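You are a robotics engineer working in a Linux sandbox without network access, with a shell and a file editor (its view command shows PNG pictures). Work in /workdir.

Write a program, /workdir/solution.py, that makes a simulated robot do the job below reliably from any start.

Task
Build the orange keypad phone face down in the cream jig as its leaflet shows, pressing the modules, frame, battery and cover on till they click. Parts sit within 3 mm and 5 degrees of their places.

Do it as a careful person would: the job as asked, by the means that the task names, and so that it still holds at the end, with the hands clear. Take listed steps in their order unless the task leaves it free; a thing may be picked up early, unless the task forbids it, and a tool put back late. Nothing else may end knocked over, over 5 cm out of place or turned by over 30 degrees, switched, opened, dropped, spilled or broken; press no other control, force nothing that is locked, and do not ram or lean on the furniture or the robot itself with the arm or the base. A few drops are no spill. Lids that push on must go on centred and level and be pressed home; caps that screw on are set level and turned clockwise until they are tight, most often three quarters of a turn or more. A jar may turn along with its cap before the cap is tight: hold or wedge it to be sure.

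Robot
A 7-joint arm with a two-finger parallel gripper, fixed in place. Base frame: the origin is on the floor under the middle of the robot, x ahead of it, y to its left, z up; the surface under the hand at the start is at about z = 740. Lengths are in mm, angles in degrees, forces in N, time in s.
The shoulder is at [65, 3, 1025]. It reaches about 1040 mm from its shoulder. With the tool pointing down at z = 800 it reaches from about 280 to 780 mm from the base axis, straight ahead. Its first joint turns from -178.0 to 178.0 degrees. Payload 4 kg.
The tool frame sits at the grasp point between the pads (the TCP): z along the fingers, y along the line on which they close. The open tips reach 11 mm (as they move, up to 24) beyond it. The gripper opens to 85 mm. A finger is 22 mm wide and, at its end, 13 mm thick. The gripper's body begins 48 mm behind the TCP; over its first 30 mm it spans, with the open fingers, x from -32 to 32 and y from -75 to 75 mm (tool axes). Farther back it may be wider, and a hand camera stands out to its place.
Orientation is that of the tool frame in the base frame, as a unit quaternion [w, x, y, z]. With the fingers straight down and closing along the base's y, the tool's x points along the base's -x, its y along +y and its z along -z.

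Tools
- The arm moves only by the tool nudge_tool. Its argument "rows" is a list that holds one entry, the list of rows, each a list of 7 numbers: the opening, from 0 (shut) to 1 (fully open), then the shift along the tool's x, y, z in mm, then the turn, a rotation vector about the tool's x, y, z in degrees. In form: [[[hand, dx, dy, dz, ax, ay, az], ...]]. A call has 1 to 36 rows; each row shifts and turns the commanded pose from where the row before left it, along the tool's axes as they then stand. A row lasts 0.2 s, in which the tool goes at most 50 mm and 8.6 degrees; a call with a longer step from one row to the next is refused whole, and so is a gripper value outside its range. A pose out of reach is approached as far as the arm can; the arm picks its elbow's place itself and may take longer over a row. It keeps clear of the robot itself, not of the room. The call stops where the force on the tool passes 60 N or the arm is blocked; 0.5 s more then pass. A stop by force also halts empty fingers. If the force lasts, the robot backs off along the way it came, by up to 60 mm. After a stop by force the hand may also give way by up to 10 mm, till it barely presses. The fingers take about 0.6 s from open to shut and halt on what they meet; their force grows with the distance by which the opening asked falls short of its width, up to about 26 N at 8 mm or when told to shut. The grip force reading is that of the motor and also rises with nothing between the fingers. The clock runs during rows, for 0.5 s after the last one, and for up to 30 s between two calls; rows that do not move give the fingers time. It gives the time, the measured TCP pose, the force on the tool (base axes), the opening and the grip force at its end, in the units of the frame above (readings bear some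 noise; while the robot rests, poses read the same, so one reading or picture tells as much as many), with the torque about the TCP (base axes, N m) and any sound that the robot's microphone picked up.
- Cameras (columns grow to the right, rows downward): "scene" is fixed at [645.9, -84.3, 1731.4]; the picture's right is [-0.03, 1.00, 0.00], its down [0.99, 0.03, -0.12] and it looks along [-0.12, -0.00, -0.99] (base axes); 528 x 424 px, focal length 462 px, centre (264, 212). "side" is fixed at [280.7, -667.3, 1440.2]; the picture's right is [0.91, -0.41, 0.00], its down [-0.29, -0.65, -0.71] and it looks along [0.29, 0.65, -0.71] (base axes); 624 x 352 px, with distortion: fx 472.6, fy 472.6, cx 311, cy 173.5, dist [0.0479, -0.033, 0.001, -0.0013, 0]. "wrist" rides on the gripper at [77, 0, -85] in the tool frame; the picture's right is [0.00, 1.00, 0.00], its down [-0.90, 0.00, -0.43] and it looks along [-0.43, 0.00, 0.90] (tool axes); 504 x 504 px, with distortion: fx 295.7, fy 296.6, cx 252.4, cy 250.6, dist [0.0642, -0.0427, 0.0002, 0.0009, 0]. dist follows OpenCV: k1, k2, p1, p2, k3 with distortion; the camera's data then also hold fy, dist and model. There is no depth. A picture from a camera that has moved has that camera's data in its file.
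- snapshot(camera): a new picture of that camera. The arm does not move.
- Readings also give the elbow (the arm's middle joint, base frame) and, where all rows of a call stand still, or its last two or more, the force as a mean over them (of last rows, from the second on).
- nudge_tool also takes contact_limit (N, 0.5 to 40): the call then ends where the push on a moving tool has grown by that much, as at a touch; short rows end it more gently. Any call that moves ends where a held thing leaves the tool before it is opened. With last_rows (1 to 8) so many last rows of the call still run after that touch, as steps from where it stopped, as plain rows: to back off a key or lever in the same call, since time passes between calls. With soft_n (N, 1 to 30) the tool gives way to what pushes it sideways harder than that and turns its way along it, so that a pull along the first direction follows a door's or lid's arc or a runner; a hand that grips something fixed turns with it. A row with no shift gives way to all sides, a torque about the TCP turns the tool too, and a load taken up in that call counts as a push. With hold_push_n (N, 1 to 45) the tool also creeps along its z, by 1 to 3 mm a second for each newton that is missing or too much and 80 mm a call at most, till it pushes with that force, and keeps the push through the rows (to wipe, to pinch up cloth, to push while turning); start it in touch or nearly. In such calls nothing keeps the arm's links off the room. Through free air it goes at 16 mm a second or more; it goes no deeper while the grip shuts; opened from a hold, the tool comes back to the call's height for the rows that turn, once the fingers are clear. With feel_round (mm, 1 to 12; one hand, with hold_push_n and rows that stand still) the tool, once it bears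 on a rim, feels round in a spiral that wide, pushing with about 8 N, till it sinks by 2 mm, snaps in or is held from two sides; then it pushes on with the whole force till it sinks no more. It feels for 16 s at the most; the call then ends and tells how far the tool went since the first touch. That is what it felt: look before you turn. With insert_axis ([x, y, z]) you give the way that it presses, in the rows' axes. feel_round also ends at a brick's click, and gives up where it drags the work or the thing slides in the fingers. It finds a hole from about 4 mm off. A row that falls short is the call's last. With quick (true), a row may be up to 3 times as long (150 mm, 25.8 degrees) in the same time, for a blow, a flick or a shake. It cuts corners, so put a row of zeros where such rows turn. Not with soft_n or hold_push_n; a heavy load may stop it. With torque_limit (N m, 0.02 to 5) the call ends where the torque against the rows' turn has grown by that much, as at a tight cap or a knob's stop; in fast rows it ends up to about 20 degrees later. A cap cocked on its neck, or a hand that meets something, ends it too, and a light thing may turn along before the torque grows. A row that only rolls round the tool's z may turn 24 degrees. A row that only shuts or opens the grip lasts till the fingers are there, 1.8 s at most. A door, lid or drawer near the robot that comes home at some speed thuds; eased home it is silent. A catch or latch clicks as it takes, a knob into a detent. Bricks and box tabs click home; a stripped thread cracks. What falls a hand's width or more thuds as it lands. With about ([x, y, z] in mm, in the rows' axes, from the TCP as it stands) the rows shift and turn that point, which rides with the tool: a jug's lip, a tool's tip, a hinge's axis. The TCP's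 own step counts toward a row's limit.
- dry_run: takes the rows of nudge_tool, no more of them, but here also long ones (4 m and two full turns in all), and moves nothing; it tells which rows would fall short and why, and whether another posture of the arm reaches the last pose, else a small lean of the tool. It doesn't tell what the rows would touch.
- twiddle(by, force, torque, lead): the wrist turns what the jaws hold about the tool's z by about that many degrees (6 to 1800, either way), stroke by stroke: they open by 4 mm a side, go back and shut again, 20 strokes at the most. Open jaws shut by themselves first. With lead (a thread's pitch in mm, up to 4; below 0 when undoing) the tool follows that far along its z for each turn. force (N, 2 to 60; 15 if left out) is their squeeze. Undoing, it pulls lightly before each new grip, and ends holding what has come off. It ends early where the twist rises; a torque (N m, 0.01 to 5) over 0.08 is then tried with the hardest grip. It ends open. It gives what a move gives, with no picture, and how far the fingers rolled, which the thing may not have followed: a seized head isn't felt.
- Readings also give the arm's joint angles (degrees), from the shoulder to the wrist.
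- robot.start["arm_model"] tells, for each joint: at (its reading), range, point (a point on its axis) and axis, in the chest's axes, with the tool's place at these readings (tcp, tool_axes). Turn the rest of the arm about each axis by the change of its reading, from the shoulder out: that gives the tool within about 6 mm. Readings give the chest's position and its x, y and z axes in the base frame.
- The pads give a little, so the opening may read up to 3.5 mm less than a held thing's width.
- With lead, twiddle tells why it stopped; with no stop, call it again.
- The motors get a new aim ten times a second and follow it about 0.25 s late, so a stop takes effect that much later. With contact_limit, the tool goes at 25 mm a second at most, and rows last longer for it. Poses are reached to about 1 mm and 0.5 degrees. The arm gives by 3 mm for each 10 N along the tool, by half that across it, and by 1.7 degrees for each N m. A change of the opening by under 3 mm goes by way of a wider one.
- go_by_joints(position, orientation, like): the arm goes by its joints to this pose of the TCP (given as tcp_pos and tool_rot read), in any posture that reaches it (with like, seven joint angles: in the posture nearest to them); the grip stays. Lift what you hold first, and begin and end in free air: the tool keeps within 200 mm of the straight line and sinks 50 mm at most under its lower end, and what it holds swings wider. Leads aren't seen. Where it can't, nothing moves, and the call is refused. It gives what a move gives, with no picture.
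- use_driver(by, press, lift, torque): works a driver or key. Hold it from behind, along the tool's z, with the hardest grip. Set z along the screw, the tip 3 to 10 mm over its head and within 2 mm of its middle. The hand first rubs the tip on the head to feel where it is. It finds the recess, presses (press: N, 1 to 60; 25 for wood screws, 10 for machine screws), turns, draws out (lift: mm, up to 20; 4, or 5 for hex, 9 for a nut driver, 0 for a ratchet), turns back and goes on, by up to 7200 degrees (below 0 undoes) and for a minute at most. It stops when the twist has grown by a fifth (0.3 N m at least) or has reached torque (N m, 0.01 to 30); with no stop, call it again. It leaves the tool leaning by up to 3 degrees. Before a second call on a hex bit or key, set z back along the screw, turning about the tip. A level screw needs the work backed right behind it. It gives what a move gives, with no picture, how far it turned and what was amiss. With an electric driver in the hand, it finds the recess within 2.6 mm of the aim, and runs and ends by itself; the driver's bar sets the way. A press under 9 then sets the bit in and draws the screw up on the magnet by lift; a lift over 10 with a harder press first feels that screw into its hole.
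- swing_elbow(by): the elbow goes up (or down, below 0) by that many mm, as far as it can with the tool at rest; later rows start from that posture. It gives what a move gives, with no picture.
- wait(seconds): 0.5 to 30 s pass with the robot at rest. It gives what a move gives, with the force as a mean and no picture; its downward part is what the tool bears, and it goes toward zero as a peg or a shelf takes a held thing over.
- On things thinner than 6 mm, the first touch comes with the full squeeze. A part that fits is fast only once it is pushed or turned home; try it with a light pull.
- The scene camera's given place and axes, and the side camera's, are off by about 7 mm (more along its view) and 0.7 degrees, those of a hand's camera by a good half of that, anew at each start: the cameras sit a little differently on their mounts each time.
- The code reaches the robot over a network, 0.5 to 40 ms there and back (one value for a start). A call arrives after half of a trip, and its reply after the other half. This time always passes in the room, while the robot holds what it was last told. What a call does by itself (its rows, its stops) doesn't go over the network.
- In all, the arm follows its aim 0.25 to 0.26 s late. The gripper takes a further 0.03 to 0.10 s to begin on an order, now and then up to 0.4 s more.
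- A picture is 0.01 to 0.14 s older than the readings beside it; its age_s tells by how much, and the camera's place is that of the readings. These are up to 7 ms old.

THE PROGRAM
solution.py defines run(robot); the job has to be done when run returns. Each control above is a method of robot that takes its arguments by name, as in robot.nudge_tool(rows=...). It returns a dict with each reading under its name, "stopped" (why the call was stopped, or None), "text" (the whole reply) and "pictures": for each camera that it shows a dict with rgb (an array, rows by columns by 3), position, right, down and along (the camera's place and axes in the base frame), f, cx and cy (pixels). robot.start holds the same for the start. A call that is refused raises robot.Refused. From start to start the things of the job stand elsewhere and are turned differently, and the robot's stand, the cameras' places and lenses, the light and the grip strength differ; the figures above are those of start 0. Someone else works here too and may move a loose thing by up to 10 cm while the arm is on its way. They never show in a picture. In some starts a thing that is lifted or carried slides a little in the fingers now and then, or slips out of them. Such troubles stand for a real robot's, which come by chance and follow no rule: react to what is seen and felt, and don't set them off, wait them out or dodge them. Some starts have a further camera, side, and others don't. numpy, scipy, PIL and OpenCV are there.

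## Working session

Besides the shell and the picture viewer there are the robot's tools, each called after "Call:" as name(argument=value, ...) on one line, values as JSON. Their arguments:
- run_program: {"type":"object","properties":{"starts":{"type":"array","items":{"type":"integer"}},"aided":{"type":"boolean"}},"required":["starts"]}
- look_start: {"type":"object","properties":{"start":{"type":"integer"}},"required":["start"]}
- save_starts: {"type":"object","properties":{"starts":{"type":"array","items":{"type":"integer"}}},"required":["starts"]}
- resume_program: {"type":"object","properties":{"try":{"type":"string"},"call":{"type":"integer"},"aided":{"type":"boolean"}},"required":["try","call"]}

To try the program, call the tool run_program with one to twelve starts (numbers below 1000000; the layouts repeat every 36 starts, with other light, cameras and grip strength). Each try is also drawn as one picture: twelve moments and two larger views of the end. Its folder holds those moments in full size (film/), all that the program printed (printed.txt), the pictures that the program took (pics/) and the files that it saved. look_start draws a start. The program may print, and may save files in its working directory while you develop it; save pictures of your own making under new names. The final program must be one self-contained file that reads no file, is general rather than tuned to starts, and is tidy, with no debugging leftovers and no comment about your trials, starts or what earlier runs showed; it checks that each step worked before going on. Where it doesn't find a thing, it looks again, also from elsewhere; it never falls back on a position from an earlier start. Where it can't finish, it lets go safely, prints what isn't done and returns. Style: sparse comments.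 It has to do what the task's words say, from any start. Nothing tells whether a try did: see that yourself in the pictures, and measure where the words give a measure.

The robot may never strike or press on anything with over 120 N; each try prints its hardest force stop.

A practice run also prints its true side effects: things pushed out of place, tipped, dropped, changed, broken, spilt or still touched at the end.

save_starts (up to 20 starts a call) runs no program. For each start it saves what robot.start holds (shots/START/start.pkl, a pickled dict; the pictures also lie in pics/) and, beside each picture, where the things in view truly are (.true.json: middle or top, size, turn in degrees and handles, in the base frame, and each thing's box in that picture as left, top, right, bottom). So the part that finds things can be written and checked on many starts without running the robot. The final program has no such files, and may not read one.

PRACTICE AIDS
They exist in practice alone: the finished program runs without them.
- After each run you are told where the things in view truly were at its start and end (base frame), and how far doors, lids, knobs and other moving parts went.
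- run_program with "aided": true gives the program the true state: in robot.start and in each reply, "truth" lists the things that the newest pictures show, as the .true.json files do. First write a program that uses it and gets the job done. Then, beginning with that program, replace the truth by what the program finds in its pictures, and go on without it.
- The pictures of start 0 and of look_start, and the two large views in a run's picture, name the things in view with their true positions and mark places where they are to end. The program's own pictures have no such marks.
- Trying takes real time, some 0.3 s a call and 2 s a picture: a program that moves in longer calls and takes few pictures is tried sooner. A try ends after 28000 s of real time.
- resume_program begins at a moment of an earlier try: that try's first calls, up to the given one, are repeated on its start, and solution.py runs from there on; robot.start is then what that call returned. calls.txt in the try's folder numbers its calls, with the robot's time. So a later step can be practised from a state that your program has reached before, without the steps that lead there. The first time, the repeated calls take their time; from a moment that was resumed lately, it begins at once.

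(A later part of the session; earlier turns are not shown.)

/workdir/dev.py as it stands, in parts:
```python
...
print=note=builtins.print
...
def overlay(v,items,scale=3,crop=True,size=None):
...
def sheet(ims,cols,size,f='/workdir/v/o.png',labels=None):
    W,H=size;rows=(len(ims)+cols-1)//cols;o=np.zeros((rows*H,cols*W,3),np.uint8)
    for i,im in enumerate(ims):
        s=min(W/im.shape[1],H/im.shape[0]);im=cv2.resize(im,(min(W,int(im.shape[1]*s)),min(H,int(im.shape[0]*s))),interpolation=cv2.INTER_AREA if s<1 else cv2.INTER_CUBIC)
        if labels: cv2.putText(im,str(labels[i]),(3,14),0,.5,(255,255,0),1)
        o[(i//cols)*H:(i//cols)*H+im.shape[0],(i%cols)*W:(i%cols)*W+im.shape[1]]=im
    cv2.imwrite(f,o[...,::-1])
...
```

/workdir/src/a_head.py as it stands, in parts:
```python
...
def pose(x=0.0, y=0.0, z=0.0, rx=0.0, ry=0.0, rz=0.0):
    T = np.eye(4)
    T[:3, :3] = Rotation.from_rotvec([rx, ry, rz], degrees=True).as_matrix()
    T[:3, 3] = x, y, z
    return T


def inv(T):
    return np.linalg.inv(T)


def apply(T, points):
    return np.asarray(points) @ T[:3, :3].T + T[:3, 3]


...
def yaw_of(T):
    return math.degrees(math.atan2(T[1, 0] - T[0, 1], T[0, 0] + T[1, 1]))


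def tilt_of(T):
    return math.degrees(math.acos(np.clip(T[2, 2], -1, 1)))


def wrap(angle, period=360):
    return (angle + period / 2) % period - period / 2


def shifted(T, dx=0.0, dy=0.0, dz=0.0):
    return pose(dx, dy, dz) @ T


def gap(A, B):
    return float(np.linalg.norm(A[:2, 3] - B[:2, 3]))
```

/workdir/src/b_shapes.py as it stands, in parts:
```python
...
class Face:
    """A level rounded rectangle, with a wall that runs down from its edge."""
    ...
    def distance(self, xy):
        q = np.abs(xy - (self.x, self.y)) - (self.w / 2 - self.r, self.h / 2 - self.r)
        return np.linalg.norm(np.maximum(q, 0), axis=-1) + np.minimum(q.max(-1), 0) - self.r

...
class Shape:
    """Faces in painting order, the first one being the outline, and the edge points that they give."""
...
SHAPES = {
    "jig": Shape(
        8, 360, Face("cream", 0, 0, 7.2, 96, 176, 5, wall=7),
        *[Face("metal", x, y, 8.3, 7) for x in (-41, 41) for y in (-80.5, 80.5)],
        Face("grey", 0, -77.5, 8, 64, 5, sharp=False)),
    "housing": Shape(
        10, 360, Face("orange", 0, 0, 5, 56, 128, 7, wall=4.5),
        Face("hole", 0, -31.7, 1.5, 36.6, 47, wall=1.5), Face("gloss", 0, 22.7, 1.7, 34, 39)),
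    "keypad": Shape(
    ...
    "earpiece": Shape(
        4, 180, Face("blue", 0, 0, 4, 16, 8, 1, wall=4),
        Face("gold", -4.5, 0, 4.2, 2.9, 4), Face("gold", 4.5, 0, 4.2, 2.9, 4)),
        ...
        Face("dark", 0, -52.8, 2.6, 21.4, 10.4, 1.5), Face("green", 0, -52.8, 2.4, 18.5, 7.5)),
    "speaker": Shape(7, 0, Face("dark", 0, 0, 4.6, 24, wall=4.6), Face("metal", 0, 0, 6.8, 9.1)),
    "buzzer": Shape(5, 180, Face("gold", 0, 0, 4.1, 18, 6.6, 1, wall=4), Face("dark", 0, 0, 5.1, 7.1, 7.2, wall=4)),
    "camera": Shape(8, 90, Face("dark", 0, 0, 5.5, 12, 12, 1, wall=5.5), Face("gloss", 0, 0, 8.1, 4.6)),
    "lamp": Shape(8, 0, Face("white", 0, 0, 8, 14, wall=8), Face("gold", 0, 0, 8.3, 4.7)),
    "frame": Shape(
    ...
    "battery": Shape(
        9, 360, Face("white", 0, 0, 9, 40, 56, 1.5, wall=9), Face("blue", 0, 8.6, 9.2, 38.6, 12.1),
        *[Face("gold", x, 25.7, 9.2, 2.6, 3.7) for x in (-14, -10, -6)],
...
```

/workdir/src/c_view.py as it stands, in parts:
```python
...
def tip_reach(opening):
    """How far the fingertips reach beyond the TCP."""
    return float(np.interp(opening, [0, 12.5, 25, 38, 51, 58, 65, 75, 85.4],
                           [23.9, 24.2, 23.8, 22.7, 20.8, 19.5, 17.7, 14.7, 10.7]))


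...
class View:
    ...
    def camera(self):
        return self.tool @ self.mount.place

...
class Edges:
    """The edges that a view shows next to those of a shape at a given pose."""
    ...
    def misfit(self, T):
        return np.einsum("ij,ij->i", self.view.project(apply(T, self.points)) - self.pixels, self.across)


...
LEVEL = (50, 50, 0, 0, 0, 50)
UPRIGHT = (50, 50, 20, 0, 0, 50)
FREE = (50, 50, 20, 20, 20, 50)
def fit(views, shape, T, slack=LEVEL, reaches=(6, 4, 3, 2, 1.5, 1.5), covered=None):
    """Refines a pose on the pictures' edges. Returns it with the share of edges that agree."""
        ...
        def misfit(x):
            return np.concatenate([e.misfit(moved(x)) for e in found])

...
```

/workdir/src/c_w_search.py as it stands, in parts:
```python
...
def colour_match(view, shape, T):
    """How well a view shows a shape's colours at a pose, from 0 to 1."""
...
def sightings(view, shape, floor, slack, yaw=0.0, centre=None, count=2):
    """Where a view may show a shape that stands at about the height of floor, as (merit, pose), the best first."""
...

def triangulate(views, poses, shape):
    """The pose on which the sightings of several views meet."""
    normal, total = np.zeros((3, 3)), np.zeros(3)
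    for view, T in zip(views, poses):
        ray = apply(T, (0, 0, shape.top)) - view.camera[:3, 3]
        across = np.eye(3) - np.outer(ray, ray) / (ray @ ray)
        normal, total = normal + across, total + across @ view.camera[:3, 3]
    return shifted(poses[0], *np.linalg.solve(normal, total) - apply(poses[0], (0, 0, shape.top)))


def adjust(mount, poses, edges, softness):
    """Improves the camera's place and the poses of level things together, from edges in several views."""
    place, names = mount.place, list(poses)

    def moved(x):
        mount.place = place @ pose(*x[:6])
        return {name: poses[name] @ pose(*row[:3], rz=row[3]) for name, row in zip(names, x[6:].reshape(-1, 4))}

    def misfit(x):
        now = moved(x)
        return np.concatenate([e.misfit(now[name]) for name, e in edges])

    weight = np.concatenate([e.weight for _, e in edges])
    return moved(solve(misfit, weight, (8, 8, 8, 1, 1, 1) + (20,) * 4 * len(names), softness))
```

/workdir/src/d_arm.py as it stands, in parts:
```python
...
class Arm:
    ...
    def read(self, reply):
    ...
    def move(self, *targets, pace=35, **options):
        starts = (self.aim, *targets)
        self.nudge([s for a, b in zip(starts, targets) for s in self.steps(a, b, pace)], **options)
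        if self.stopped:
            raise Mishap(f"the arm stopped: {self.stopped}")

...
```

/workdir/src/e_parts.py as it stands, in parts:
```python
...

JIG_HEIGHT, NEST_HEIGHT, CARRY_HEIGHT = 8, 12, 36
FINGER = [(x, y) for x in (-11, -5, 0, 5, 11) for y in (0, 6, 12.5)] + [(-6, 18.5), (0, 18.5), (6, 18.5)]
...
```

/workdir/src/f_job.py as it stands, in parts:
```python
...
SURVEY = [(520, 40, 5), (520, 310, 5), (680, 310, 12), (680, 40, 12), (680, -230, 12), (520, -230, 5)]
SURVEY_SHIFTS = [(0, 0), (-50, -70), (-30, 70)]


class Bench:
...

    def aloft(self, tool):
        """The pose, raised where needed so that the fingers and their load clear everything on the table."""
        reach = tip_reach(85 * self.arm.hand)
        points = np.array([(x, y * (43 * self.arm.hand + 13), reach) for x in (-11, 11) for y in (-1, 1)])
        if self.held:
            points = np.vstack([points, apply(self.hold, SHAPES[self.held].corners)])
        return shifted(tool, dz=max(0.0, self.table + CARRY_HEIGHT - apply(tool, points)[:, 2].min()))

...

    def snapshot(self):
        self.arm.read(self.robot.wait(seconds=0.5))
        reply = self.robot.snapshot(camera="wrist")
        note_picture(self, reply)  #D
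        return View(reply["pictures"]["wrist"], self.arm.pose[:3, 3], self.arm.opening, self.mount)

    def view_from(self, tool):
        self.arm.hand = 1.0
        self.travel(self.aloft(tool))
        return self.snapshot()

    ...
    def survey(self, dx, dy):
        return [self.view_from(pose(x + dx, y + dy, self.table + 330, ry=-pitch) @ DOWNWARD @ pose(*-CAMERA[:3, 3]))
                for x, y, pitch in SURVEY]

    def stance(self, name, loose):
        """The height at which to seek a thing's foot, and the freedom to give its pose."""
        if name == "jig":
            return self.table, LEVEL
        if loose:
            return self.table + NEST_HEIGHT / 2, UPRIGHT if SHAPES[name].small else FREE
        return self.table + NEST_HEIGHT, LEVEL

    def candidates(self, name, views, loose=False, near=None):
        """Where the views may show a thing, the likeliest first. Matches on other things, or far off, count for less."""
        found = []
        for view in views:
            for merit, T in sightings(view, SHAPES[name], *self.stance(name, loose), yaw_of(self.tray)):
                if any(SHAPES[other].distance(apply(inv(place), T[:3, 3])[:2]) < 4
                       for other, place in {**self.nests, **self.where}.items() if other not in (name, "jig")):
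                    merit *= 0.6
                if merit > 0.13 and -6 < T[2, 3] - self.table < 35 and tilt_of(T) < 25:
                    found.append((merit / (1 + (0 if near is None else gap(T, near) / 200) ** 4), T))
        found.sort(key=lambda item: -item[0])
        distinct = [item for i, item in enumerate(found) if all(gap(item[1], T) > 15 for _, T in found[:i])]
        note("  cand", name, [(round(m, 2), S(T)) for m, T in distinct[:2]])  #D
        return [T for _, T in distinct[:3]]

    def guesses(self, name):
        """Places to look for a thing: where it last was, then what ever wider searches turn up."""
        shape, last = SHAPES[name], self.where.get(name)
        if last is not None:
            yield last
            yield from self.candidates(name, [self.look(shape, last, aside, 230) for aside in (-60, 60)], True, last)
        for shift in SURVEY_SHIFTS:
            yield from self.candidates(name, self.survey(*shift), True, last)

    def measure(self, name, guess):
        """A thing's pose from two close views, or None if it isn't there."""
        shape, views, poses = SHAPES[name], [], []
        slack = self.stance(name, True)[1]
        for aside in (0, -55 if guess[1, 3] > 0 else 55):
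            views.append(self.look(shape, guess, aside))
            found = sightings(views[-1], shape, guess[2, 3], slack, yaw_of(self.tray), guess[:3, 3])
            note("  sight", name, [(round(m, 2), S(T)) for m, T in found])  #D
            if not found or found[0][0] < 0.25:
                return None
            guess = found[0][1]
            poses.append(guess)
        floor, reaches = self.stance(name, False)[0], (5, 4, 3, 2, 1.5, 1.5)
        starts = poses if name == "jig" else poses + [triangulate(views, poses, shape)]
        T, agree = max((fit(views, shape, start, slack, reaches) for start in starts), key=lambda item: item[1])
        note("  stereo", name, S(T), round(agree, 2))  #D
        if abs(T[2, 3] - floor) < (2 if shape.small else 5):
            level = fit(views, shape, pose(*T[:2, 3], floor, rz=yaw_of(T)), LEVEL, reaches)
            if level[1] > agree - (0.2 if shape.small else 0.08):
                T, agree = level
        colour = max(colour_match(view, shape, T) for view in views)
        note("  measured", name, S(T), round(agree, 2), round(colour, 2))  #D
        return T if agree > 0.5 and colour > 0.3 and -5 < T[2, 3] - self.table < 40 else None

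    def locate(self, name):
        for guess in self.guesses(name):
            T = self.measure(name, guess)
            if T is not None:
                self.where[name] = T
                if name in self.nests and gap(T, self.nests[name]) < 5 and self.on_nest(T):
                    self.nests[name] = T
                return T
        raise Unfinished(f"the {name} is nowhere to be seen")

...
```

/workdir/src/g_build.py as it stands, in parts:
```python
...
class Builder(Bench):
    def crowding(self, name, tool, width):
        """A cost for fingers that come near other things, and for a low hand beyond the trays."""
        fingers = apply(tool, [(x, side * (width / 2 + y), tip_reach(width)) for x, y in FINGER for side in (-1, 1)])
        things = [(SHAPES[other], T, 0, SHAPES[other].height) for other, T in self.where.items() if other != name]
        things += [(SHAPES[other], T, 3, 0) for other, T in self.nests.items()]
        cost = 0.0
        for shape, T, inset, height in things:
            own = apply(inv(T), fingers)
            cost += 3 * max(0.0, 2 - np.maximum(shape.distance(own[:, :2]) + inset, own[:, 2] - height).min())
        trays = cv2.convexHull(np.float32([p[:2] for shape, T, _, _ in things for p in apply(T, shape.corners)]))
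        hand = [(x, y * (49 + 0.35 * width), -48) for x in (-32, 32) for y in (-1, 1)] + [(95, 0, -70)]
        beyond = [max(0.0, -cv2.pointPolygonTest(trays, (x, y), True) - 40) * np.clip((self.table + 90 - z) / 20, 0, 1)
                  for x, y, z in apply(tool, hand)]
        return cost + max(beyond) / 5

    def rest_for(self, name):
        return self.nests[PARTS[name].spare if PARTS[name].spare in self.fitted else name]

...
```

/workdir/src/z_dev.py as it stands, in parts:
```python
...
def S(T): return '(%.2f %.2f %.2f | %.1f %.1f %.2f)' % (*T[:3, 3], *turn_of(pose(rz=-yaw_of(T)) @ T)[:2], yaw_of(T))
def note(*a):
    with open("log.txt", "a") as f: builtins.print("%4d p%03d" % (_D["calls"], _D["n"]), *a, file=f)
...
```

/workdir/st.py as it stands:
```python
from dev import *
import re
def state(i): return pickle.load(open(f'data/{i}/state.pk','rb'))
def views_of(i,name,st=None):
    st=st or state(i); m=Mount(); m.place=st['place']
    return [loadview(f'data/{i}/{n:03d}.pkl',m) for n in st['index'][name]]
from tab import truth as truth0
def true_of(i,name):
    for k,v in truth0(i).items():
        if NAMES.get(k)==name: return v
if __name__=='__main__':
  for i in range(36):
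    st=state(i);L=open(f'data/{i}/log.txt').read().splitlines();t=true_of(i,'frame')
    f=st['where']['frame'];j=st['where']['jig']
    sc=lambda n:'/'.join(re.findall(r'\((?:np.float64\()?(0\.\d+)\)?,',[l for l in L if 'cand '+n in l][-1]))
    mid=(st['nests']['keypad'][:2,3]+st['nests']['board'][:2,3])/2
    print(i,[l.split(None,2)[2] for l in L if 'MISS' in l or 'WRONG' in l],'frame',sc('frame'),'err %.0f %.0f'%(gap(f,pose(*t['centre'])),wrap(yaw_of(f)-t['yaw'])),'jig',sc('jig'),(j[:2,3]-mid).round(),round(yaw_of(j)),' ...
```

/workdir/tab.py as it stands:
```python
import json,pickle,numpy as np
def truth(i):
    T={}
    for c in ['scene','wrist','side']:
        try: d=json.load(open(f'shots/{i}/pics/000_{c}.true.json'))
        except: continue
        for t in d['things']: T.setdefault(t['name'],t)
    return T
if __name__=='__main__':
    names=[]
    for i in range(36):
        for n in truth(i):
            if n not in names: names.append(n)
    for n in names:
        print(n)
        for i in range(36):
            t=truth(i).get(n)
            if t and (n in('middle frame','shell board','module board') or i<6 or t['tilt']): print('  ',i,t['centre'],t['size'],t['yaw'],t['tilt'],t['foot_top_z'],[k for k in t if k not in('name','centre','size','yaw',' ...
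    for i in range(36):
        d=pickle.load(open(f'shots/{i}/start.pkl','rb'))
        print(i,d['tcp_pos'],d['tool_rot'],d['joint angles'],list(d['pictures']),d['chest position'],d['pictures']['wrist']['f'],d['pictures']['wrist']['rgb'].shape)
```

View /workdir/v/o.png

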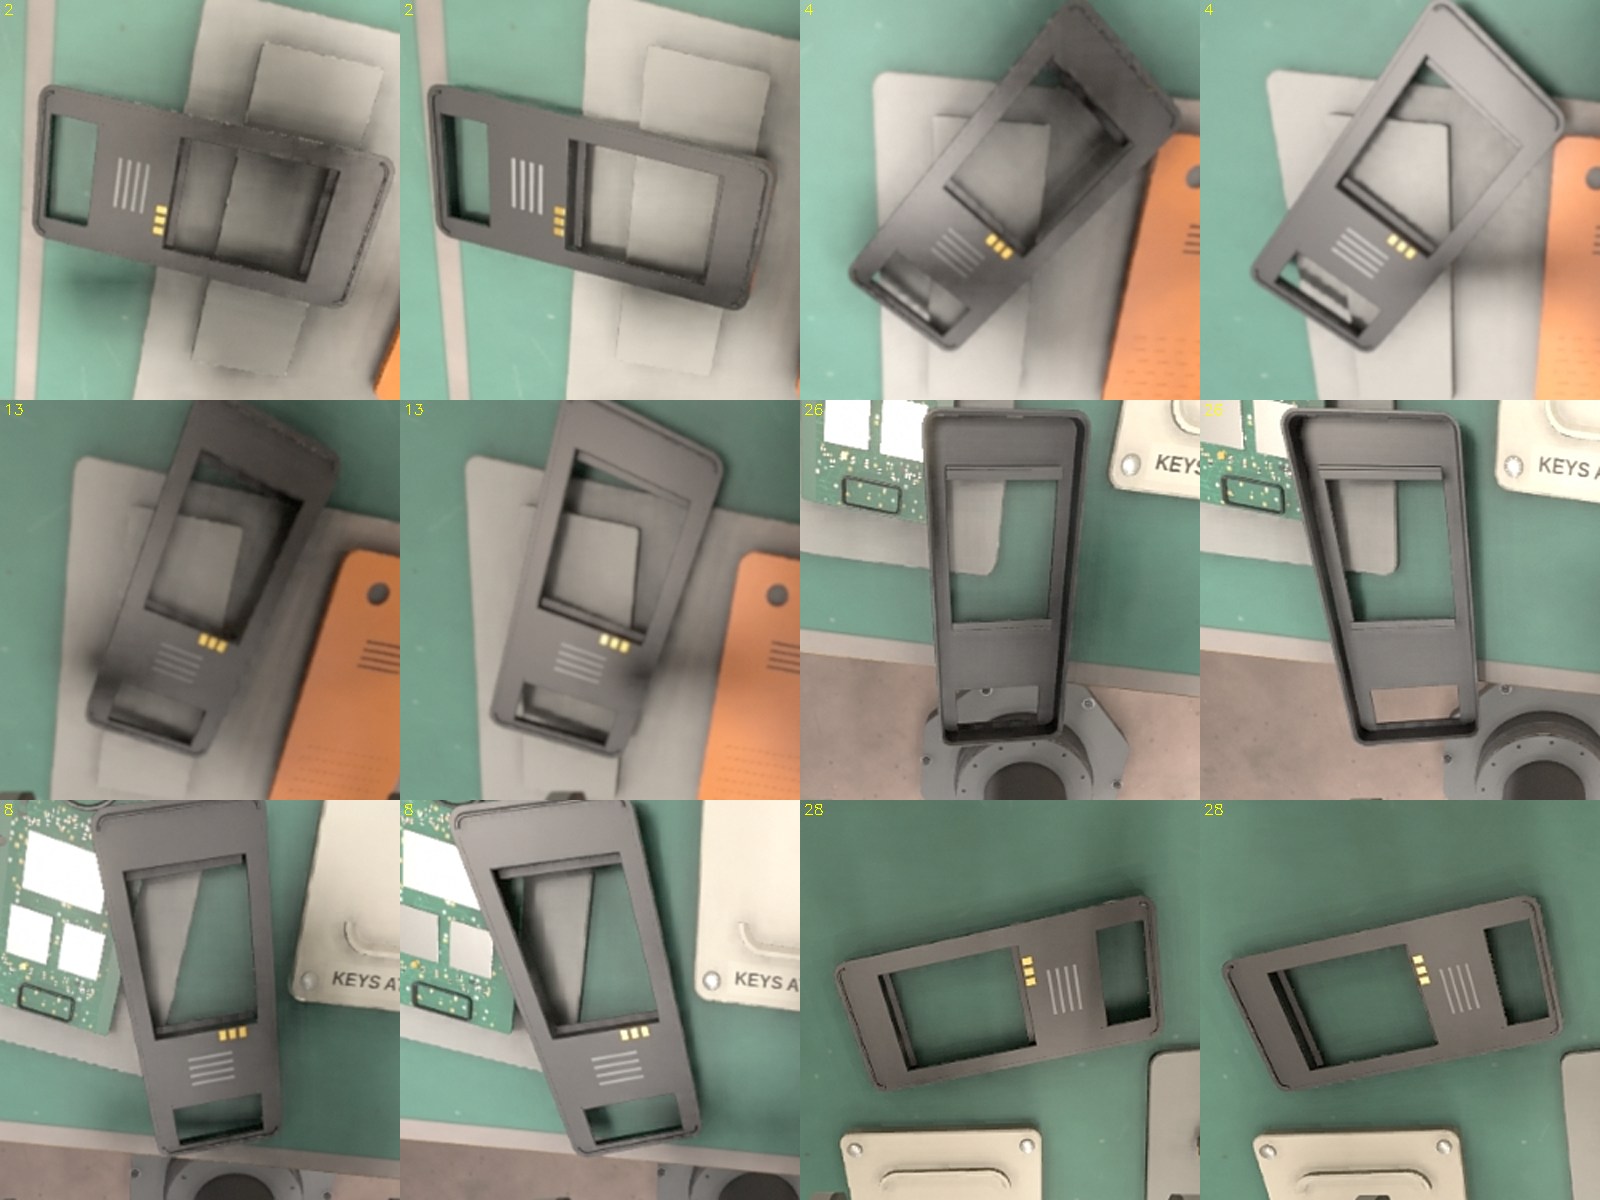

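```bash
cd /workdir; python - <<'E'
import re
s=open('src/c_w_search.py').read()
a=s.index('def triangulate');b=s.index('def adjust')
s=s[:a]+'''def best_fit(views, shape, seeds, slack):
    """Fits from each seed, then from knocks to the best fit, so as not to get caught on the wrong edges."""
    def best(starts):
        return max((fit(views, shape, T, slack, (5, 4, 3, 2, 1.5, 1.5)) for T in starts), key=lambda item: item[1])

    T, agree = best(seeds)
    for _ in range(4):
        knocks = [T @ pose(rz=180)] if shape.period == 360 else []
        for view in views if slack[2] else ():
            ray = apply(T, (0, 0, shape.top)) - view.camera[:3, 3]
            knocks += [shifted(T, *ray * dz / ray[2]) for dz in (-12, -6, 6, 12)]
        for k in (-1, 1):
            knocks += [T @ pose(3 * k), T @ pose(0, 3 * k)]
            knocks += [T @ pose(z=shape.top, **{axis: 7 * k}) @ pose(z=-shape.top) for axis in ("rx", "ry") if slack[3]]
        other, more = best(knocks)
        if more < agree + 0.01:
            break
        T, agree = other, more
    return T, agree


'''+s[b:]
open('src/c_w_search.py','w').write(s)
E
cat > t1.py <<'E'
from st import *
from multiprocessing import Pool
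cv2.setNumThreads(1)
def one(i):
    st=state(i);V=views_of(i,'frame',st);t=true_of(i,'frame');sh=SHAPES['frame'];c=np.array(t['centre']);out=[]
    for pair in ((0,1),(0,2),(0,1,2)):
        views=[V[k] for k in pair];t0=time.time()
        F=[sightings(v,sh,746,FREE,-90,c) for v in views]
        T,ag=best_fit(views,sh,[T for f in F for m,T in f],FREE)
        e=apply(T,(0,0,7))-c
        out.append('%.2f %.2f|%4.1f %4.1f %4.1f y%4.1f t%4.1f a%.2f c%.2f'%(F[0][0][0],F[1][0][0],*e,wrap(yaw_of(T)-t['yaw']),tilt_of(T)-t['tilt'],ag,max(colour_match(v,sh,T) for v in views)))
    return i,out,T,time.time()-t0
if __name__=='__main__':
    R=Pool(2).map(one,range(36))
    for i,out,T,dt in R: print('%2d'%i,'  '.join(out[:2]),out[2][9:],round(dt))
    pickle.dump({i:T for i,_,T,_ in R},open('frames.pk','wb'))
E
OMP_NUM_THREADS=1 python t1.py
```

```text
 0 0.31 0.52| 0.3 -0.4  0.3 y-0.5 t 0.3 a0.93 c0.57  0.31 0.49|-0.0 -0.2  0.2 y-0.5 t 0.3 a0.93 c0.57 | 0.1 -0.3  0.3 y-0.5 t 0.6 a0.93 c0.57 4
 1 0.46 0.33| 0.7  0.1  0.6 y-0.3 t 0.8 a0.93 c0.54  0.46 0.40| 0.7  0.2  0.7 y-0.2 t 0.3 a0.91 c0.54 | 0.7  0.2  0.4 y-0.3 t 0.4 a0.92 c0.54 3
 2 0.39 0.40| 0.6  0.4  1.0 y 0.4 t 0.7 a0.87 c0.66  0.39 0.31| 0.6  0.6  0.3 y 0.3 t 0.6 a0.87 c0.66 | 0.5  0.6  0.4 y 0.3 t 0.5 a0.87 c0.66 6
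 3 0.51 0.42|-0.1  0.3  1.0 y 0.1 t-0.3 a0.92 c0.65  0.51 0.71|-0.3  0.5  0.8 y 0.2 t-0.4 a0.91 c0.87 |-0.3  0.4  0.6 y 0.2 t-0.4 a0.89 c0.87 3
 4 0.51 0.15| 0.1 -0.1 -0.1 y 0.1 t 1.0 a0.84 c0.75  0.51 0.48| 0.1  0.0 -0.2 y 0.4 t 0.5 a0.82 c0.75 | 0.1 -0.0 -0.3 y 0.2 t 0.5 a0.83 c0.75 4
 5 0.45 0.69| 0.5  0.2  0.2 y-0.1 t-0.4 a0.91 c0.89  0.45 0.71| 0.2  0.3 -0.0 y 0.1 t-0.2 a0.88 c0.86 | 0.3  0.3  0.0 y-0.0 t-0.4 a0.87 c0.89 4
 6 0.48 0.55| 0.4 -0.2 -0.1 y 0.0 t 0.1 a0.83 c0.73  0.48 0.28|-0.1 -0.2 -0.3 y 0.2 t 0.6 a0.84 c0.62 | 0.0 -0.1 -0.3 y 0.1 t 0.7 a0.77 c0.73 3
 7 0.74 0.74| 0.5  0.2  0.2 y-0.1 t 0.5 a0.93 c0.94  0.74 0.25| 0.4  0.2  0.3 y-0.2 t 0.1 a0.92 c0.94 | 0.5  0.1  0.2 y-0.2 t 0.5 a0.93 c0.94 3
 8 0.57 0.31| 0.0  0.3  0.5 y-0.2 t 0.8 a0.89 c0.74  0.57 0.83|-0.3  0.3  0.7 y-0.2 t 1.0 a0.90 c0.96 |-0.1  0.3  0.5 y-0.2 t 0.9 a0.84 c0.96 3
 9 0.40 0.17| 0.3  0.0  0.5 y-0.0 t-0.2 a0.91 c0.47  0.40 0.55| 0.3  0.1  0.2 y-0.1 t-0.2 a0.89 c0.69 | 0.3  0.1  0.2 y-0.1 t-0.2 a0.90 c0.69 3
10 0.44 0.28| 0.2  0.2 -0.3 y 0.6 t-0.3 a0.93 c0.47  0.44 0.72| 0.2  0.2  0.1 y 0.6 t-0.2 a0.94 c0.82 | 0.3  0.1 -0.1 y 0.6 t-0.5 a0.93 c0.83 3
11 0.44 0.44| 0.4 -0.3  0.2 y-0.3 t 0.1 a0.91 c0.64  0.44 0.58| 0.4 -0.4  0.3 y-0.4 t 0.8 a0.89 c0.65 | 0.4 -0.4  0.3 y-0.3 t 0.3 a0.88 c0.65 4
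12 0.38 0.29| 0.4 -0.5  0.3 y-0.5 t-1.1 a0.89 c0.48  0.38 0.58| 0.1 -0.4 -0.2 y-0.4 t-0.5 a0.87 c0.75 | 0.2 -0.4 -0.1 y-0.4 t-0.5 a0.86 c0.75 3
13 0.44 0.14| 0.6  0.6  0.6 y-0.1 t-0.1 a0.85 c0.61  0.44 0.63| 0.3  0.7  0.3 y 0.2 t-0.4 a0.86 c0.73 | 0.4  0.7  0.3 y 0.0 t-0.3 a0.84 c0.73 3
14 0.30 0.45| 0.2 -0.4  0.4 y-0.2 t-0.5 a0.92 c0.57  0.30 0.28| 0.2 -0.5 -0.2 y-0.3 t-0.4 a0.93 c0.35 | 0.2 -0.3  0.0 y-0.3 t-0.4 a0.92 c0.57 3
15 0.75 0.76|-0.3  0.3  0.1 y-0.5 t-0.0 a0.90 c0.92  0.75 0.31|-0.2  0.5  0.5 y-0.4 t-0.3 a0.93 c0.92 |-0.3  0.4  0.0 y-0.4 t 0.0 a0.92 c0.92 3
16 0.25 0.26|-0.3  0.4  0.1 y 0.5 t 0.2 a0.90 c0.35  0.25 0.19|-0.2  0.4  0.2 y 0.4 t 0.1 a0.89 c0.34 |-0.3  0.4  0.0 y 0.4 t 0.1 a0.90 c0.35 3
17 0.69 0.80|-0.3 -0.5  0.7 y 0.5 t 0.4 a0.92 c0.96  0.69 0.36|-0.4 -0.3  0.6 y 0.5 t-0.6 a0.91 c0.85 |-0.5 -0.4  0.4 y 0.5 t-0.1 a0.92 c0.96 3
18 0.51 0.49|-0.2 -0.1  0.6 y 0.1 t-0.8 a0.90 c0.68  0.51 0.61|-0.3 -0.1  0.5 y 0.0 t-0.3 a0.93 c0.82 |-0.3 -0.1  0.5 y 0.1 t-0.5 a0.91 c0.82 3
19 0.32 0.27| 0.0  0.3 -0.4 y-0.2 t 0.7 a0.87 c0.44  0.32 0.22| 0.0  0.4  0.3 y-0.3 t 0.2 a0.89 c0.45 | 0.0  0.3 -0.1 y-0.3 t 0.2 a0.87 c0.44 3
20 0.50 0.62|-0.1  0.3 -0.5 y-0.2 t-0.3 a0.91 c0.76  0.50 0.35|-0.2  0.3  0.3 y-0.2 t-0.2 a0.94 c0.63 |-0.1  0.2 -0.1 y-0.2 t 0.1 a0.93 c0.76 3
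21 0.48 0.39| 0.6  0.5  0.7 y 0.4 t 0.6 a0.93 c0.56  0.48 0.69| 0.4  0.7  0.1 y 0.5 t 0.5 a0.93 c0.86 | 0.5  0.7  0.3 y 0.5 t 0.5 a0.92 c0.86 3
22 0.34 0.37|-0.2 -0.1 -0.0 y-0.3 t-0.1 a0.84 c0.45  0.34 0.47| 0.1 -0.1  0.9 y-0.1 t-0.9 a0.90 c0.57 |-0.1 -0.2  0.4 y-0.1 t-0.5 a0.87 c0.57 4
23 0.36 0.31| 0.9  0.7  0.8 y-0.6 t-0.6 a0.93 c0.45  0.36 0.64| 0.7  0.5  1.1 y-0.5 t 0.0 a0.92 c0.78 | 0.8  0.6  1.0 y-0.5 t-0.0 a0.94 c0.78 3
24 0.51 0.54|-0.1 -0.0  1.1 y-0.2 t-0.4 a0.92 c0.64  0.51 0.65|-0.0  0.1  0.4 y-0.0 t-0.3 a0.92 c0.80 |-0.1  0.1  0.7 y-0.1 t-0.6 a0.87 c0.80 3
25 0.29 0.24|-0.2 -0.5 -0.3 y-0.4 t-0.6 a0.90 c0.34  0.29 0.69|-0.3 -0.4  0.6 y-0.2 t-0.5 a0.90 c0.85 |-0.2 -0.6  0.0 y-0.3 t-0.3 a0.82 c0.85 3
26 0.40 0.33| 0.8  1.5 -11.0 y-180.0 t-159.7 a0.43 c0.82  0.40 0.44| 1.2 -0.9 -5.5 y178.6 t-159.6 a0.37 c0.90 | 1.3  2.0 -9.6 y179.4 t-156.6 a0.42 c0.91 5
27 0.56 0.32| 0.3  0.4  0.3 y 0.1 t-0.1 a0.92 c0.73  0.56 0.48| 0.3  0.4  0.5 y 0.1 t-0.1 a0.90 c0.73 | 0.3  0.4  0.5 y 0.1 t-0.1 a0.92 c0.73 3
28 0.28 0.25| 0.6 -0.3 -0.0 y 0.1 t 1.8 a0.95 c0.29  0.28 0.22| 0.8 -0.3  0.7 y 0.0 t 0.3 a0.88 c0.30 | 0.7 -0.4  0.4 y 0.0 t 0.3 a0.90 c0.29 3
29 0.43 0.42|-0.1  0.5  0.4 y 0.0 t 0.6 a0.92 c0.70  0.43 0.20|-0.2  0.4  0.9 y-0.0 t 0.9 a0.93 c0.69 |-0.1  0.4  0.7 y-0.0 t 1.2 a0.93 c0.70 6
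30 0.43 0.40| 0.5 -0.0  0.0 y 0.3 t-0.5 a0.91 c0.57  0.43 0.67| 0.4 -0.0  0.2 y 0.2 t 0.4 a0.90 c0.78 | 0.5 -0.0  0.0 y 0.3 t-0.2 a0.91 c0.78 3
31 0.43 0.39| 0.1 -0.2  0.2 y 0.1 t 0.6 a0.94 c0.47  0.43 0.58|-0.0 -0.2  0.5 y 0.1 t 0.6 a0.90 c0.69 | 0.0 -0.2  0.3 y 0.1 t 0.6 a0.92 c0.69 4
32 0.53 0.42|-0.5  0.2  0.7 y 0.2 t-0.1 a0.91 c0.65  0.53 0.40|-0.3  0.1  0.8 y 0.2 t-0.0 a0.91 c0.65 |-0.4  0.2  0.8 y 0.2 t-0.3 a0.92 c0.65 3
33 0.56 0.72| 0.4 -0.2  1.3 y 0.3 t-0.0 a0.93 c0.79  0.56 0.80| 0.3 -0.2  0.6 y 0.3 t 0.3 a0.91 c0.94 | 0.3 -0.1  0.9 y 0.3 t-0.2 a0.91 c0.94 4
34 0.42 0.71| 0.6 -0.1  1.0 y-0.4 t-0.1 a0.90 c0.85  0.42 0.31| 0.4 -0.1  0.8 y-0.4 t-0.5 a0.89 c0.56 | 0.5 -0.1  1.0 y-0.3 t-0.2 a0.89 c0.85 3
35 0.44 0.34| 0.5 -0.6 -0.5 y 0.3 t 1.2 a0.95 c0.46  0.44 0.58| 0.7 -0.4  0.6 y 0.2 t-0.4 a0.93 c0.64 | 0.6 -0.6  0.0 y 0.3 t 0.8 a0.94 c0.63 4
```

```bash
cd /workdir; python - <<'E'
s=open('src/f_job.py').read()
a=s.index('    def aloft');b=s.index('    def snapshot')
s=s[:a]+'''    def outside(self, points):
        """How far each point lies outside the ground that the kit takes up."""
        kit = [p for name, T in self.nests.items() for p in apply(T, SHAPES[name].corners)]
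        kit = kit or apply(self.tray, [(x, y, 0) for x in (-90, 90) for y in (-90, 90)])
        hull = cv2.convexHull(np.float32(kit)[:, :2].copy())
        return np.array([max(0.0, -cv2.pointPolygonTest(hull, (x, y), True)) for x, y, _ in points])

    def lowest_points(self, tool):
        reach = tip_reach(85 * self.arm.hand)
        points = np.array([(x, y * (43 * self.arm.hand + 13), reach) for x in (-11, 11) for y in (-1, 1)])
        if self.held:
            points = np.vstack([points, apply(self.hold, SHAPES[self.held].corners)])
        return apply(tool, points)

    def aloft(self, *tools):
        """The poses, raised where needed so that the fingers and their load clear what stands on the table."""
        points = [self.lowest_points(tool) for tool in tools]
        height = CARRY_HEIGHT if self.outside(np.vstack(points)).max() < KIT_MARGIN else SAFE_HEIGHT
        return [shifted(tool, dz=max(0.0, self.table + height - low[:, 2].min())) for tool, low in zip(tools, points)]

    def travel(self, target):
        self.arm.move(*self.aloft(self.arm.aim, target), target, pace=25 if self.held else 35)

'''+s[b:]
s=s.replace("self.travel(self.aloft(tool))","self.travel(*self.aloft(tool))")
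a=s.index('    def stance');b=s.index('    def locate')
s=s[:a]+'''    def stance(self, name, loose):
        """The height at which to seek a thing's foot, and the freedom to give its pose in a single view."""
        if name == "jig":
            return self.table, LEVEL
        if loose:
            return self.table + NEST_HEIGHT / 2, LEVEL if SHAPES[name].small else FREE
        return self.table + NEST_HEIGHT, LEVEL

    def candidates(self, name, views, loose=False, near=None):
        """Where the views may show a thing, the likeliest first. Matches on other things, or far off, count for less."""
        found = []
        for view in views:
            for merit, T in sightings(view, SHAPES[name], *self.stance(name, loose), yaw_of(self.tray)):
                if merit < 0.13 or not -12 < T[2, 3] - self.table < 35 or tilt_of(T) > 25:
                    continue
                if any(SHAPES[other].distance(apply(inv(place), T[:3, 3])[:2]) < 4
                       for other, place in {**self.nests, **self.where}.items() if other not in (name, "jig")):
                    merit *= 0.6
                if near is not None:
                    merit /= 1 + (gap(T, near) / 200) ** 4
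                if self.nests:
                    merit /= 1 + (self.outside([T[:3, 3]])[0] / 120) ** 4
                found.append((merit, T))
        found.sort(key=lambda item: -item[0])
        distinct = [item for i, item in enumerate(found) if all(gap(item[1], T) > 15 for _, T in found[:i])]
        note("  cand", name, [(round(m, 2), S(T)) for m, T in distinct[:2]])  #D
        return [T for merit, T in distinct[:3] if merit > 0.05]

    def guesses(self, name):
        """Places to look for a thing: where it last was, then what ever wider searches turn up."""
        shape, last = SHAPES[name], self.where.get(name)
        if last is not None:
            yield last
            yield from self.candidates(name, [self.look(shape, last, aside, 230) for aside in (-60, 60)], True, last)
        for shift in SURVEY_SHIFTS:
            yield from self.candidates(name, self.survey(*shift), True, last)

    def measure(self, name, guess):
        """A thing's pose from two close views, or None if it isn't there."""
        shape, views, seeds = SHAPES[name], [], []
        floor, slack = self.stance(name, False)[0], self.stance(name, True)[1]
        for aside in (0, -55 if guess[1, 3] > 0 else 55):
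            views.append(self.look(shape, guess, aside))
            found = sightings(views[-1], shape, guess[2, 3], slack, yaw_of(self.tray), guess[:3, 3])
            note("  sight", name, [(round(m, 2), S(T)) for m, T in found])  #D
            seeds += [T for merit, T in found if merit > 0.13]
            if not seeds:
                return None
            guess = seeds[0]
        T, agree = best_fit(views, shape, seeds, UPRIGHT if shape.small else slack)
        note("  stereo", name, S(T), round(agree, 2))  #D
        if abs(T[2, 3] - floor) < (2.5 if shape.small else 5):
            level = fit(views, shape, pose(*T[:2, 3], floor, rz=yaw_of(T)), LEVEL, (5, 4, 3, 2, 1.5, 1.5))
            if level[1] > agree - (0.2 if shape.small else 0.08):
                T, agree = level
        colour = max(colour_match(view, shape, T) for view in views)
        note("  measured", name, S(T), round(agree, 2), round(colour, 2))  #D
        return T if agree > 0.5 and colour > 0.3 and -5 < T[2, 3] - self.table < 40 else None

'''+s[b:]
s=s.replace("SURVEY_SHIFTS = [(0, 0), (-50, -70), (-30, 70)]\n","SURVEY_SHIFTS = [(0, 0), (-50, -70), (-30, 70)]\nCARRY_HEIGHT, SAFE_HEIGHT, KIT_MARGIN = 36, 100, 60\n")
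open('src/f_job.py','w').write(s)
s=open('src/e_parts.py').read()
s=s.replace("JIG_HEIGHT, NEST_HEIGHT, CARRY_HEIGHT = 8, 12, 36","JIG_HEIGHT, NEST_HEIGHT = 8, 12")
open('src/e_parts.py','w').write(s)
s=open('src/g_build.py').read()
a=s.index('        trays = cv2.convexHull');b=s.index('    def rest_for')
s=s[:a]+'''        hand = apply(tool, [(x, y * (49 + 0.35 * width), -48) for x in (-32, 32) for y in (-1, 1)] + [(95, 0, -70)])
        low = np.clip((self.table + SAFE_HEIGHT - 10 - hand[:, 2]) / 20, 0, 1)
        return cost + max(0.0, ((self.outside(hand) - KIT_MARGIN) * low).max()) / 5

'''+s[b:]
open('src/g_build.py','w').write(s)
E
cat > t2.py <<'E'
from st import *
import dev
from multiprocessing import Pool
cv2.setNumThreads(1)
class Fake(Bench):
    def __init__(s,st):
        s.table,s.tray,s.where,s.nests=740.,st['tray'],st['where'],st['nests']
    def look(s,*a): return s.V.pop(0)
def one(i):
    st=state(i);b=Fake(st);R={}
    for name in (sys.argv[1:] or [n for n in st['index'] if n!='frame']):
        out=[];dev.note=lambda *a:out.append(a)
        b.V=views_of(i,name,st);t=true_of(i,name);g=st['where'][name]
        if t and gap(g,pose(*t['centre']))>10: g=pose(*t['centre'][:2],752)
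        t0=time.time();T=b.measure(name,g)
        d={a[0].strip():a for a in out}
        if 'measured' not in d: R[name]=None;continue
        z=float(d['stereo'][2].split()[2]);ag,col=d['measured'][3:5]
        m=[float(x) for x in d['measured'][2].strip('()').replace('|','').split()]
        e=(m[0]-t['centre'][0],m[1]-t['centre'][1],wrap(m[5]-t['yaw'],SHAPES[name].period or 1e-6)) if t else (0,0,wrap(m[5]+90,180))
        R[name]=(T is not None,*e,m[2],z,d['stereo'][3],ag,col,time.time()-t0)
    return R
if __name__=='__main__':
    R=Pool(2).map(one,range(36))
    for name in R[0]:
        A=np.array([r[name] for r in R if r[name]],float)
        print('%-9s'%name,'fail',[i for i,r in enumerate(R) if not r[name] or not r[name][0]],'notlevel',[i for i,r in enumerate(R) if r[name] and r[name][4] not in (740,752)],'maxerr',abs(A[:,1:4]).max(0),'z %.1f..%.1f'%(A[:,5].min(),A[:,5].max()),'agree min %.2f med %.2f'%(A[:,7].min(),np.median(A[:,7])),'loss %.2f'%(A[:,6]-A[:,7]).max(),'col min %.2f'%A[:,8].min(),'t %.1f'%A[:,9].mean())
    pickle.dump(R,open('t2.pk','wb'))
E
OMP_NUM_THREADS=1 python t2.py
```

```text
housing   fail [] notlevel [1, 2, 5, 14, 19, 33] maxerr [ 44.87   1.44 179.69] z 750.9..753.0 agree min 0.62 med 0.78 loss 0.07 col min 0.51 t 2.7
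board     fail [] notlevel [] maxerr [0.64 1.   0.63] z 751.3..752.4 agree min 0.65 med 0.80 loss 0.06 col min 0.59 t 2.3
cover     fail [] notlevel [10] maxerr [0.83 0.74 0.63] z 751.5..753.0 agree min 0.67 med 0.87 loss 0.08 col min 0.65 t 1.9
jig       fail [] notlevel [] maxerr [0.   0.   0.23] z 740.0..740.0 agree min 0.63 med 0.81 loss 0.01 col min 0.46 t 1.1
keypad    fail [] notlevel [0] maxerr [0.74 0.86 0.52] z 751.7..752.9 agree min 0.91 med 0.97 loss 0.03 col min 0.68 t 1.7
display   fail [] notlevel [33] maxerr [0.63 0.74 0.53] z 752.1..752.9 agree min 0.71 med 0.91 loss 0.07 col min 0.69 t 1.4
battery   fail [] notlevel [0, 8, 18, 23, 25, 27, 29] maxerr [0.73 0.68 0.65] z 751.8..752.9 agree min 0.81 med 0.90 loss 0.07 col min 0.61 t 1.3
speaker   fail [] notlevel [] maxerr [0.71 0.75 0.  ] z 751.6..753.1 agree min 0.64 med 0.76 loss 0.10 col min 0.70 t 0.7
earpiece  fail [] notlevel [] maxerr [0.74 0.66 0.89] z 751.7..753.3 agree min 0.60 med 0.80 loss 0.18 col min 0.58 t 0.7
buzzer    fail [] notlevel [0, 18, 34] maxerr [2.44 0.72 4.55] z 741.6..756.2 agree min 0.59 med 0.72 loss 0.18 col min 0.60 t 0.7
camera    fail [] notlevel [23] maxerr [0.97 0.69 1.58] z 751.4..753.3 agree min 0.66 med 0.80 loss 0.11 col min 0.66 t 0.7
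lamp      fail [8] notlevel [14, 21, 30] maxerr [2.07 2.9  0.  ] z 745.4..752.8 agree min 0.50 med 0.62 loss 0.10 col min 0.63 t 0.7
```

```bash
cd /workdir; cat > ov.py <<'E'
from st import *
def level(i,name,st=None):
    st=st or state(i);V=views_of(i,name,st);t=true_of(i,name);sh=SHAPES[name]
    T,ag=fit(V,sh,pose(*t['centre'][:2],752.3,rz=t['yaw']),LEVEL,(3,2,1.5,1.5));return V,T,ag
if __name__=='__main__':
    ims=[];lab=[]
    for item in sys.argv[3:]:
        name,i=item.split(':');V,T,ag=level(int(i),name)
        for v in V: ims.append(overlay(v,[(SHAPES[name],T)],6 if SHAPES[name].small else 3));lab.append('%s %.2f'%(i,ag))
    sheet(ims,int(sys.argv[1]),eval(sys.argv[2]),labels=lab)
E
python ov.py 6 250,250 lamp:8 lamp:14 lamp:3 buzzer:0 buzzer:34 buzzer:7 speaker:3 earpiece:3 camera:23
```

```text
(no output)
```

View /workdir/v/o.png

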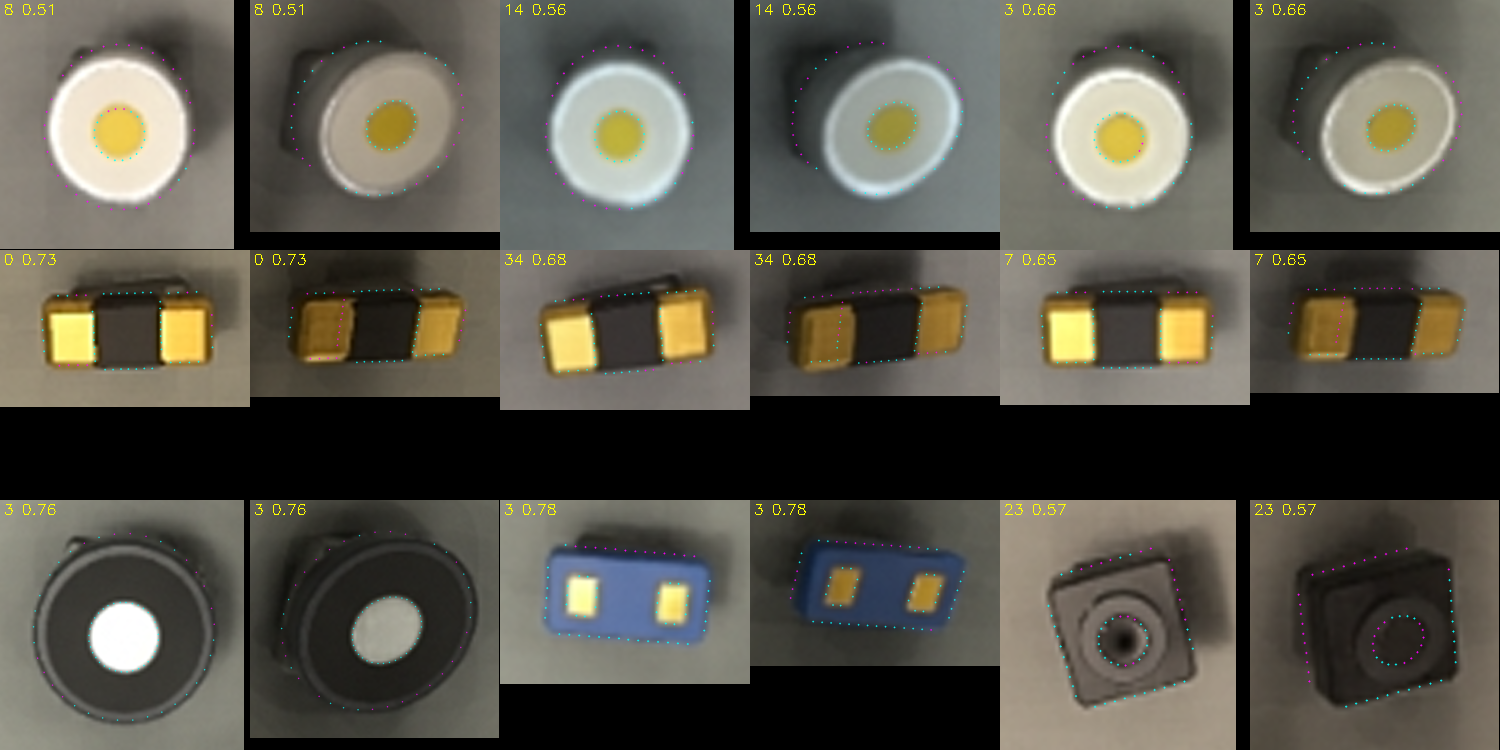

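```bash
cd /workdir; cat > tune.py <<'E'
from ov import *
from multiprocessing import Pool
cv2.setNumThreads(1)
M={
'lamp':(lambda d,z,w,g,gz:Shape(8,0,Face("white",0,0,z,d,wall=w),Face("gold",0,0,gz,g)),[13.2,8,0,4.7,8.2],[.2,.3,0,.2,.3]),
'buzzer':(lambda w,h,z,wl,w2,h2,z2,wl2:Shape(5,180,Face("gold",0,0,z,w,h,1,wall=wl),Face("dark",0,0,z2,w2,h2,wall=wl2)),[18,6.6,4.1,4,7.1,7.2,5.1,0],[.2,.2,.3,1,.2,.2,.3,1]),
'camera':(lambda w,z,wl,d,z2:Shape(8,90,Face("dark",0,0,z,w,w,1,wall=wl),Face("gloss",0,0,z2,d)),[12,5.5,5.5,4.6,8.1],[.2,.3,1.5,.3,.3]),
'earpiece':(lambda w,h,z,wl,x,a,b,z2:Shape(4,180,Face("blue",0,0,z,w,h,1,wall=wl),Face("gold",-x,0,z2,a,b),Face("gold",x,0,z2,a,b)),[16,8,4,4,4.5,2.9,4,4.2],[.2,.2,.3,1,.1,.2,.2,.3]),
'speaker':(lambda d,z,wl,e,z2:Shape(7,0,Face("dark",0,0,z,d,wall=wl),Face("metal",0,0,z2,e)),[24,4.6,4.6,9.1,6.8],[.2,.3,1,.2,.3]),
'housing':(lambda w,h,z,wl,y1,z1,w1,h1,wl1,y2,z2,w2,h2:Shape(10,360,Face("orange",0,0,z,w,h,7,wall=wl),Face("hole",0,y1,z1,w1,h1,wall=wl1),Face("gloss",0,y2,z2,w2,h2)),[56,128,5,4.5,-31.7,1.5,36.6,47,1.5,22.7,1.7,34,39],[0,0,.5,1,.25,.4,.3,.3,.7,.25,.4,.3,.3]),
'battery':(lambda w,h,z,wl,y,a,b:Shape(9,360,Face("white",0,0,z,w,h,1.5,wall=wl),Face("blue",0,y,9.2,a,b),*[Face("gold",x,25.7,9.2,2.6,3.7) for x in (-14,-10,-6)],Face("grey",0,-16.5,9,23,8,sharp=False)),[39.4,55.4,9,0,8.6,38.6,12.1],[.3,.3,.3,0,.15,.3,.2]),
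}
def one(name):
    make,p,d=M[name];D=[level(i,name)[:2] for i in range(0,36,1 if SHAPES[name].small else 2)]
    def score(sh,det=False):
        tot=[];ag=[]
        for V,T in D:
            T,a=fit(V,sh,T,LEVEL,(2,1.5));ag.append(a)
            E=[Edges(v,sh,T,1.5) for v in V];tot.append(np.concatenate([(e.weight>0)*np.exp(-.5*(e.misfit(T)/.5)**2) for e in E]).mean())
        return (np.mean(tot),np.min(ag),np.median(ag)) if det else np.mean(tot)
    old=score(SHAPES[name],1);best=score(make(*p))
    for it in range(3):
        for k in range(len(p)):
            for sg in (1,-1):
                for _ in range(3):
                    if not d[k]: break
                    q=list(p);q[k]=round(q[k]+sg*d[k],2);s=score(make(*q))
                    if s>best+.001: p,best=q,s
                    else: break
    return name,np.array(old),np.array(score(make(*p),1)),p
if __name__=='__main__':
    for r in Pool(2).imap(one,sys.argv[1:] or M): print(*r,flush=True)
E
OMP_NUM_THREADS=1 python tune.py
```

```text
lamp [0.51 0.47 0.6 ] [0.77 0.79 0.91] [13.2, 7.7, 0, 4.7, 8.2]
buzzer [0.6  0.59 0.73] [0.67 0.53 0.81] [18.2, 6.6, 4.1, 3, 7.1, 7.6, 5.1, 0]
camera [0.66 0.58 0.8 ] [0.71 0.65 0.88] [11.6, 5.8, 5.5, 4.6, 8.1]
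earpiece [0.68 0.72 0.8 ] [0.71 0.71 0.81] [15.8, 7.8, 4.3, 4, 4.5, 2.9, 4, 4.5]
speaker [0.63 0.67 0.75] [0.71 0.71 0.86] [23.2, 4.3, 6.6, 9.1, 6.5]
housing [0.58 0.64 0.74] [0.81 0.85 0.96] [56, 128, 4.5, 0.5, -32.2, 1.9, 37.5, 47.3, 0.8, 22.45, 2.1, 33.7, 38.7]
battery [0.69 0.8  0.88] [0.73 0.81 0.86] [40.0, 55.1, 9, 0, 8.6, 38.6, 12.1]
```

```bash
cd /workdir; python - <<'E'
s=open('src/b_shapes.py').read()
def R(a,b):
    global s
    assert a in s,a
    s=s.replace(a,b)
R('''Face("orange", 0, 0, 5, 56, 128, 7, wall=4.5),
        Face("hole", 0, -31.7, 1.5, 36.6, 47, wall=1.5), Face("gloss", 0, 22.7, 1.7, 34, 39))''','''Face("orange", 0, 0, 4.5, 56, 128, 7, wall=0.5),
        Face("hole", 0, -32.2, 1.9, 37.5, 47.3, wall=0.8), Face("gloss", 0, 22.45, 2.1, 33.7, 38.7))''')
R('Face("blue", 0, 0, 4, 16, 8, 1, wall=4)','Face("blue", 0, 0, 4, 15.8, 7.8, 1, wall=4)')
R('Face("dark", 0, 0, 4.6, 24, wall=4.6), Face("metal", 0, 0, 6.8, 9.1)','Face("dark", 0, 0, 4.4, 23.4, wall=5.5), Face("metal", 0, 0, 6.6, 9.1)')
R('Face("gold", 0, 0, 4.1, 18, 6.6, 1, wall=4), Face("dark", 0, 0, 5.1, 7.1, 7.2, wall=4)','Face("gold", 0, 0, 4.1, 18.2, 6.6, 1, wall=3), Face("dark", 0, 0, 5.1, 7.1, 7.5)')
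R('Face("dark", 0, 0, 5.5, 12, 12, 1, wall=5.5)','Face("dark", 0, 0, 5.6, 11.7, 11.7, 1, wall=5.5)')
R('Face("white", 0, 0, 8, 14, wall=8), Face("gold", 0, 0, 8.3, 4.7)','Face("white", 0, 0, 7.8, 13.3), Face("gold", 0, 0, 8.2, 4.7)')
R('Face("white", 0, 0, 9, 40, 56, 1.5, wall=9)','Face("white", 0, 0, 9, 39.8, 55.3, 1.5)')
open('src/b_shapes.py','w').write(s)
s=open('src/f_job.py').read()
a=s.index('        if abs(T[2, 3] - floor) < (2.5');b=s.index('        colour = max(')
s=s[:a]+'''        level, less = best_fit(views, shape, [pose(*S[:2, 3], floor, rz=yaw_of(S)) for S in (T, *seeds)], LEVEL)
        if less > agree - (0.2 if abs(T[2, 3] - floor) < 1.5 and tilt_of(T) < 2.5 else 0.08):
            T, agree = level, less
'''.replace('S[:2','U[:2').replace('(S) for S','(U) for U')+s[b:]
open('src/f_job.py','w').write(s)
E
OMP_NUM_THREADS=1 python t2.py housing board cover jig keypad display battery speaker earpiece buzzer camera lamp frame
```

```text
multiprocessing.pool.RemoteTraceback: 
"""
Traceback (most recent call last):
  File "/workdir/t2.py", line 15, in one
    t0=time.time();T=b.measure(name,g)
                     ~~~~~~~~~^^^^^^^^
  File "src", line 825, in measure
NameError: name 'U' is not defined
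"""

The above exception was the direct cause of the following exception:

Traceback (most recent call last):
  File "/workdir/t2.py", line 24, in <module>
    R=Pool(2).map(one,range(36))
NameError: name 'U' is not defined
```

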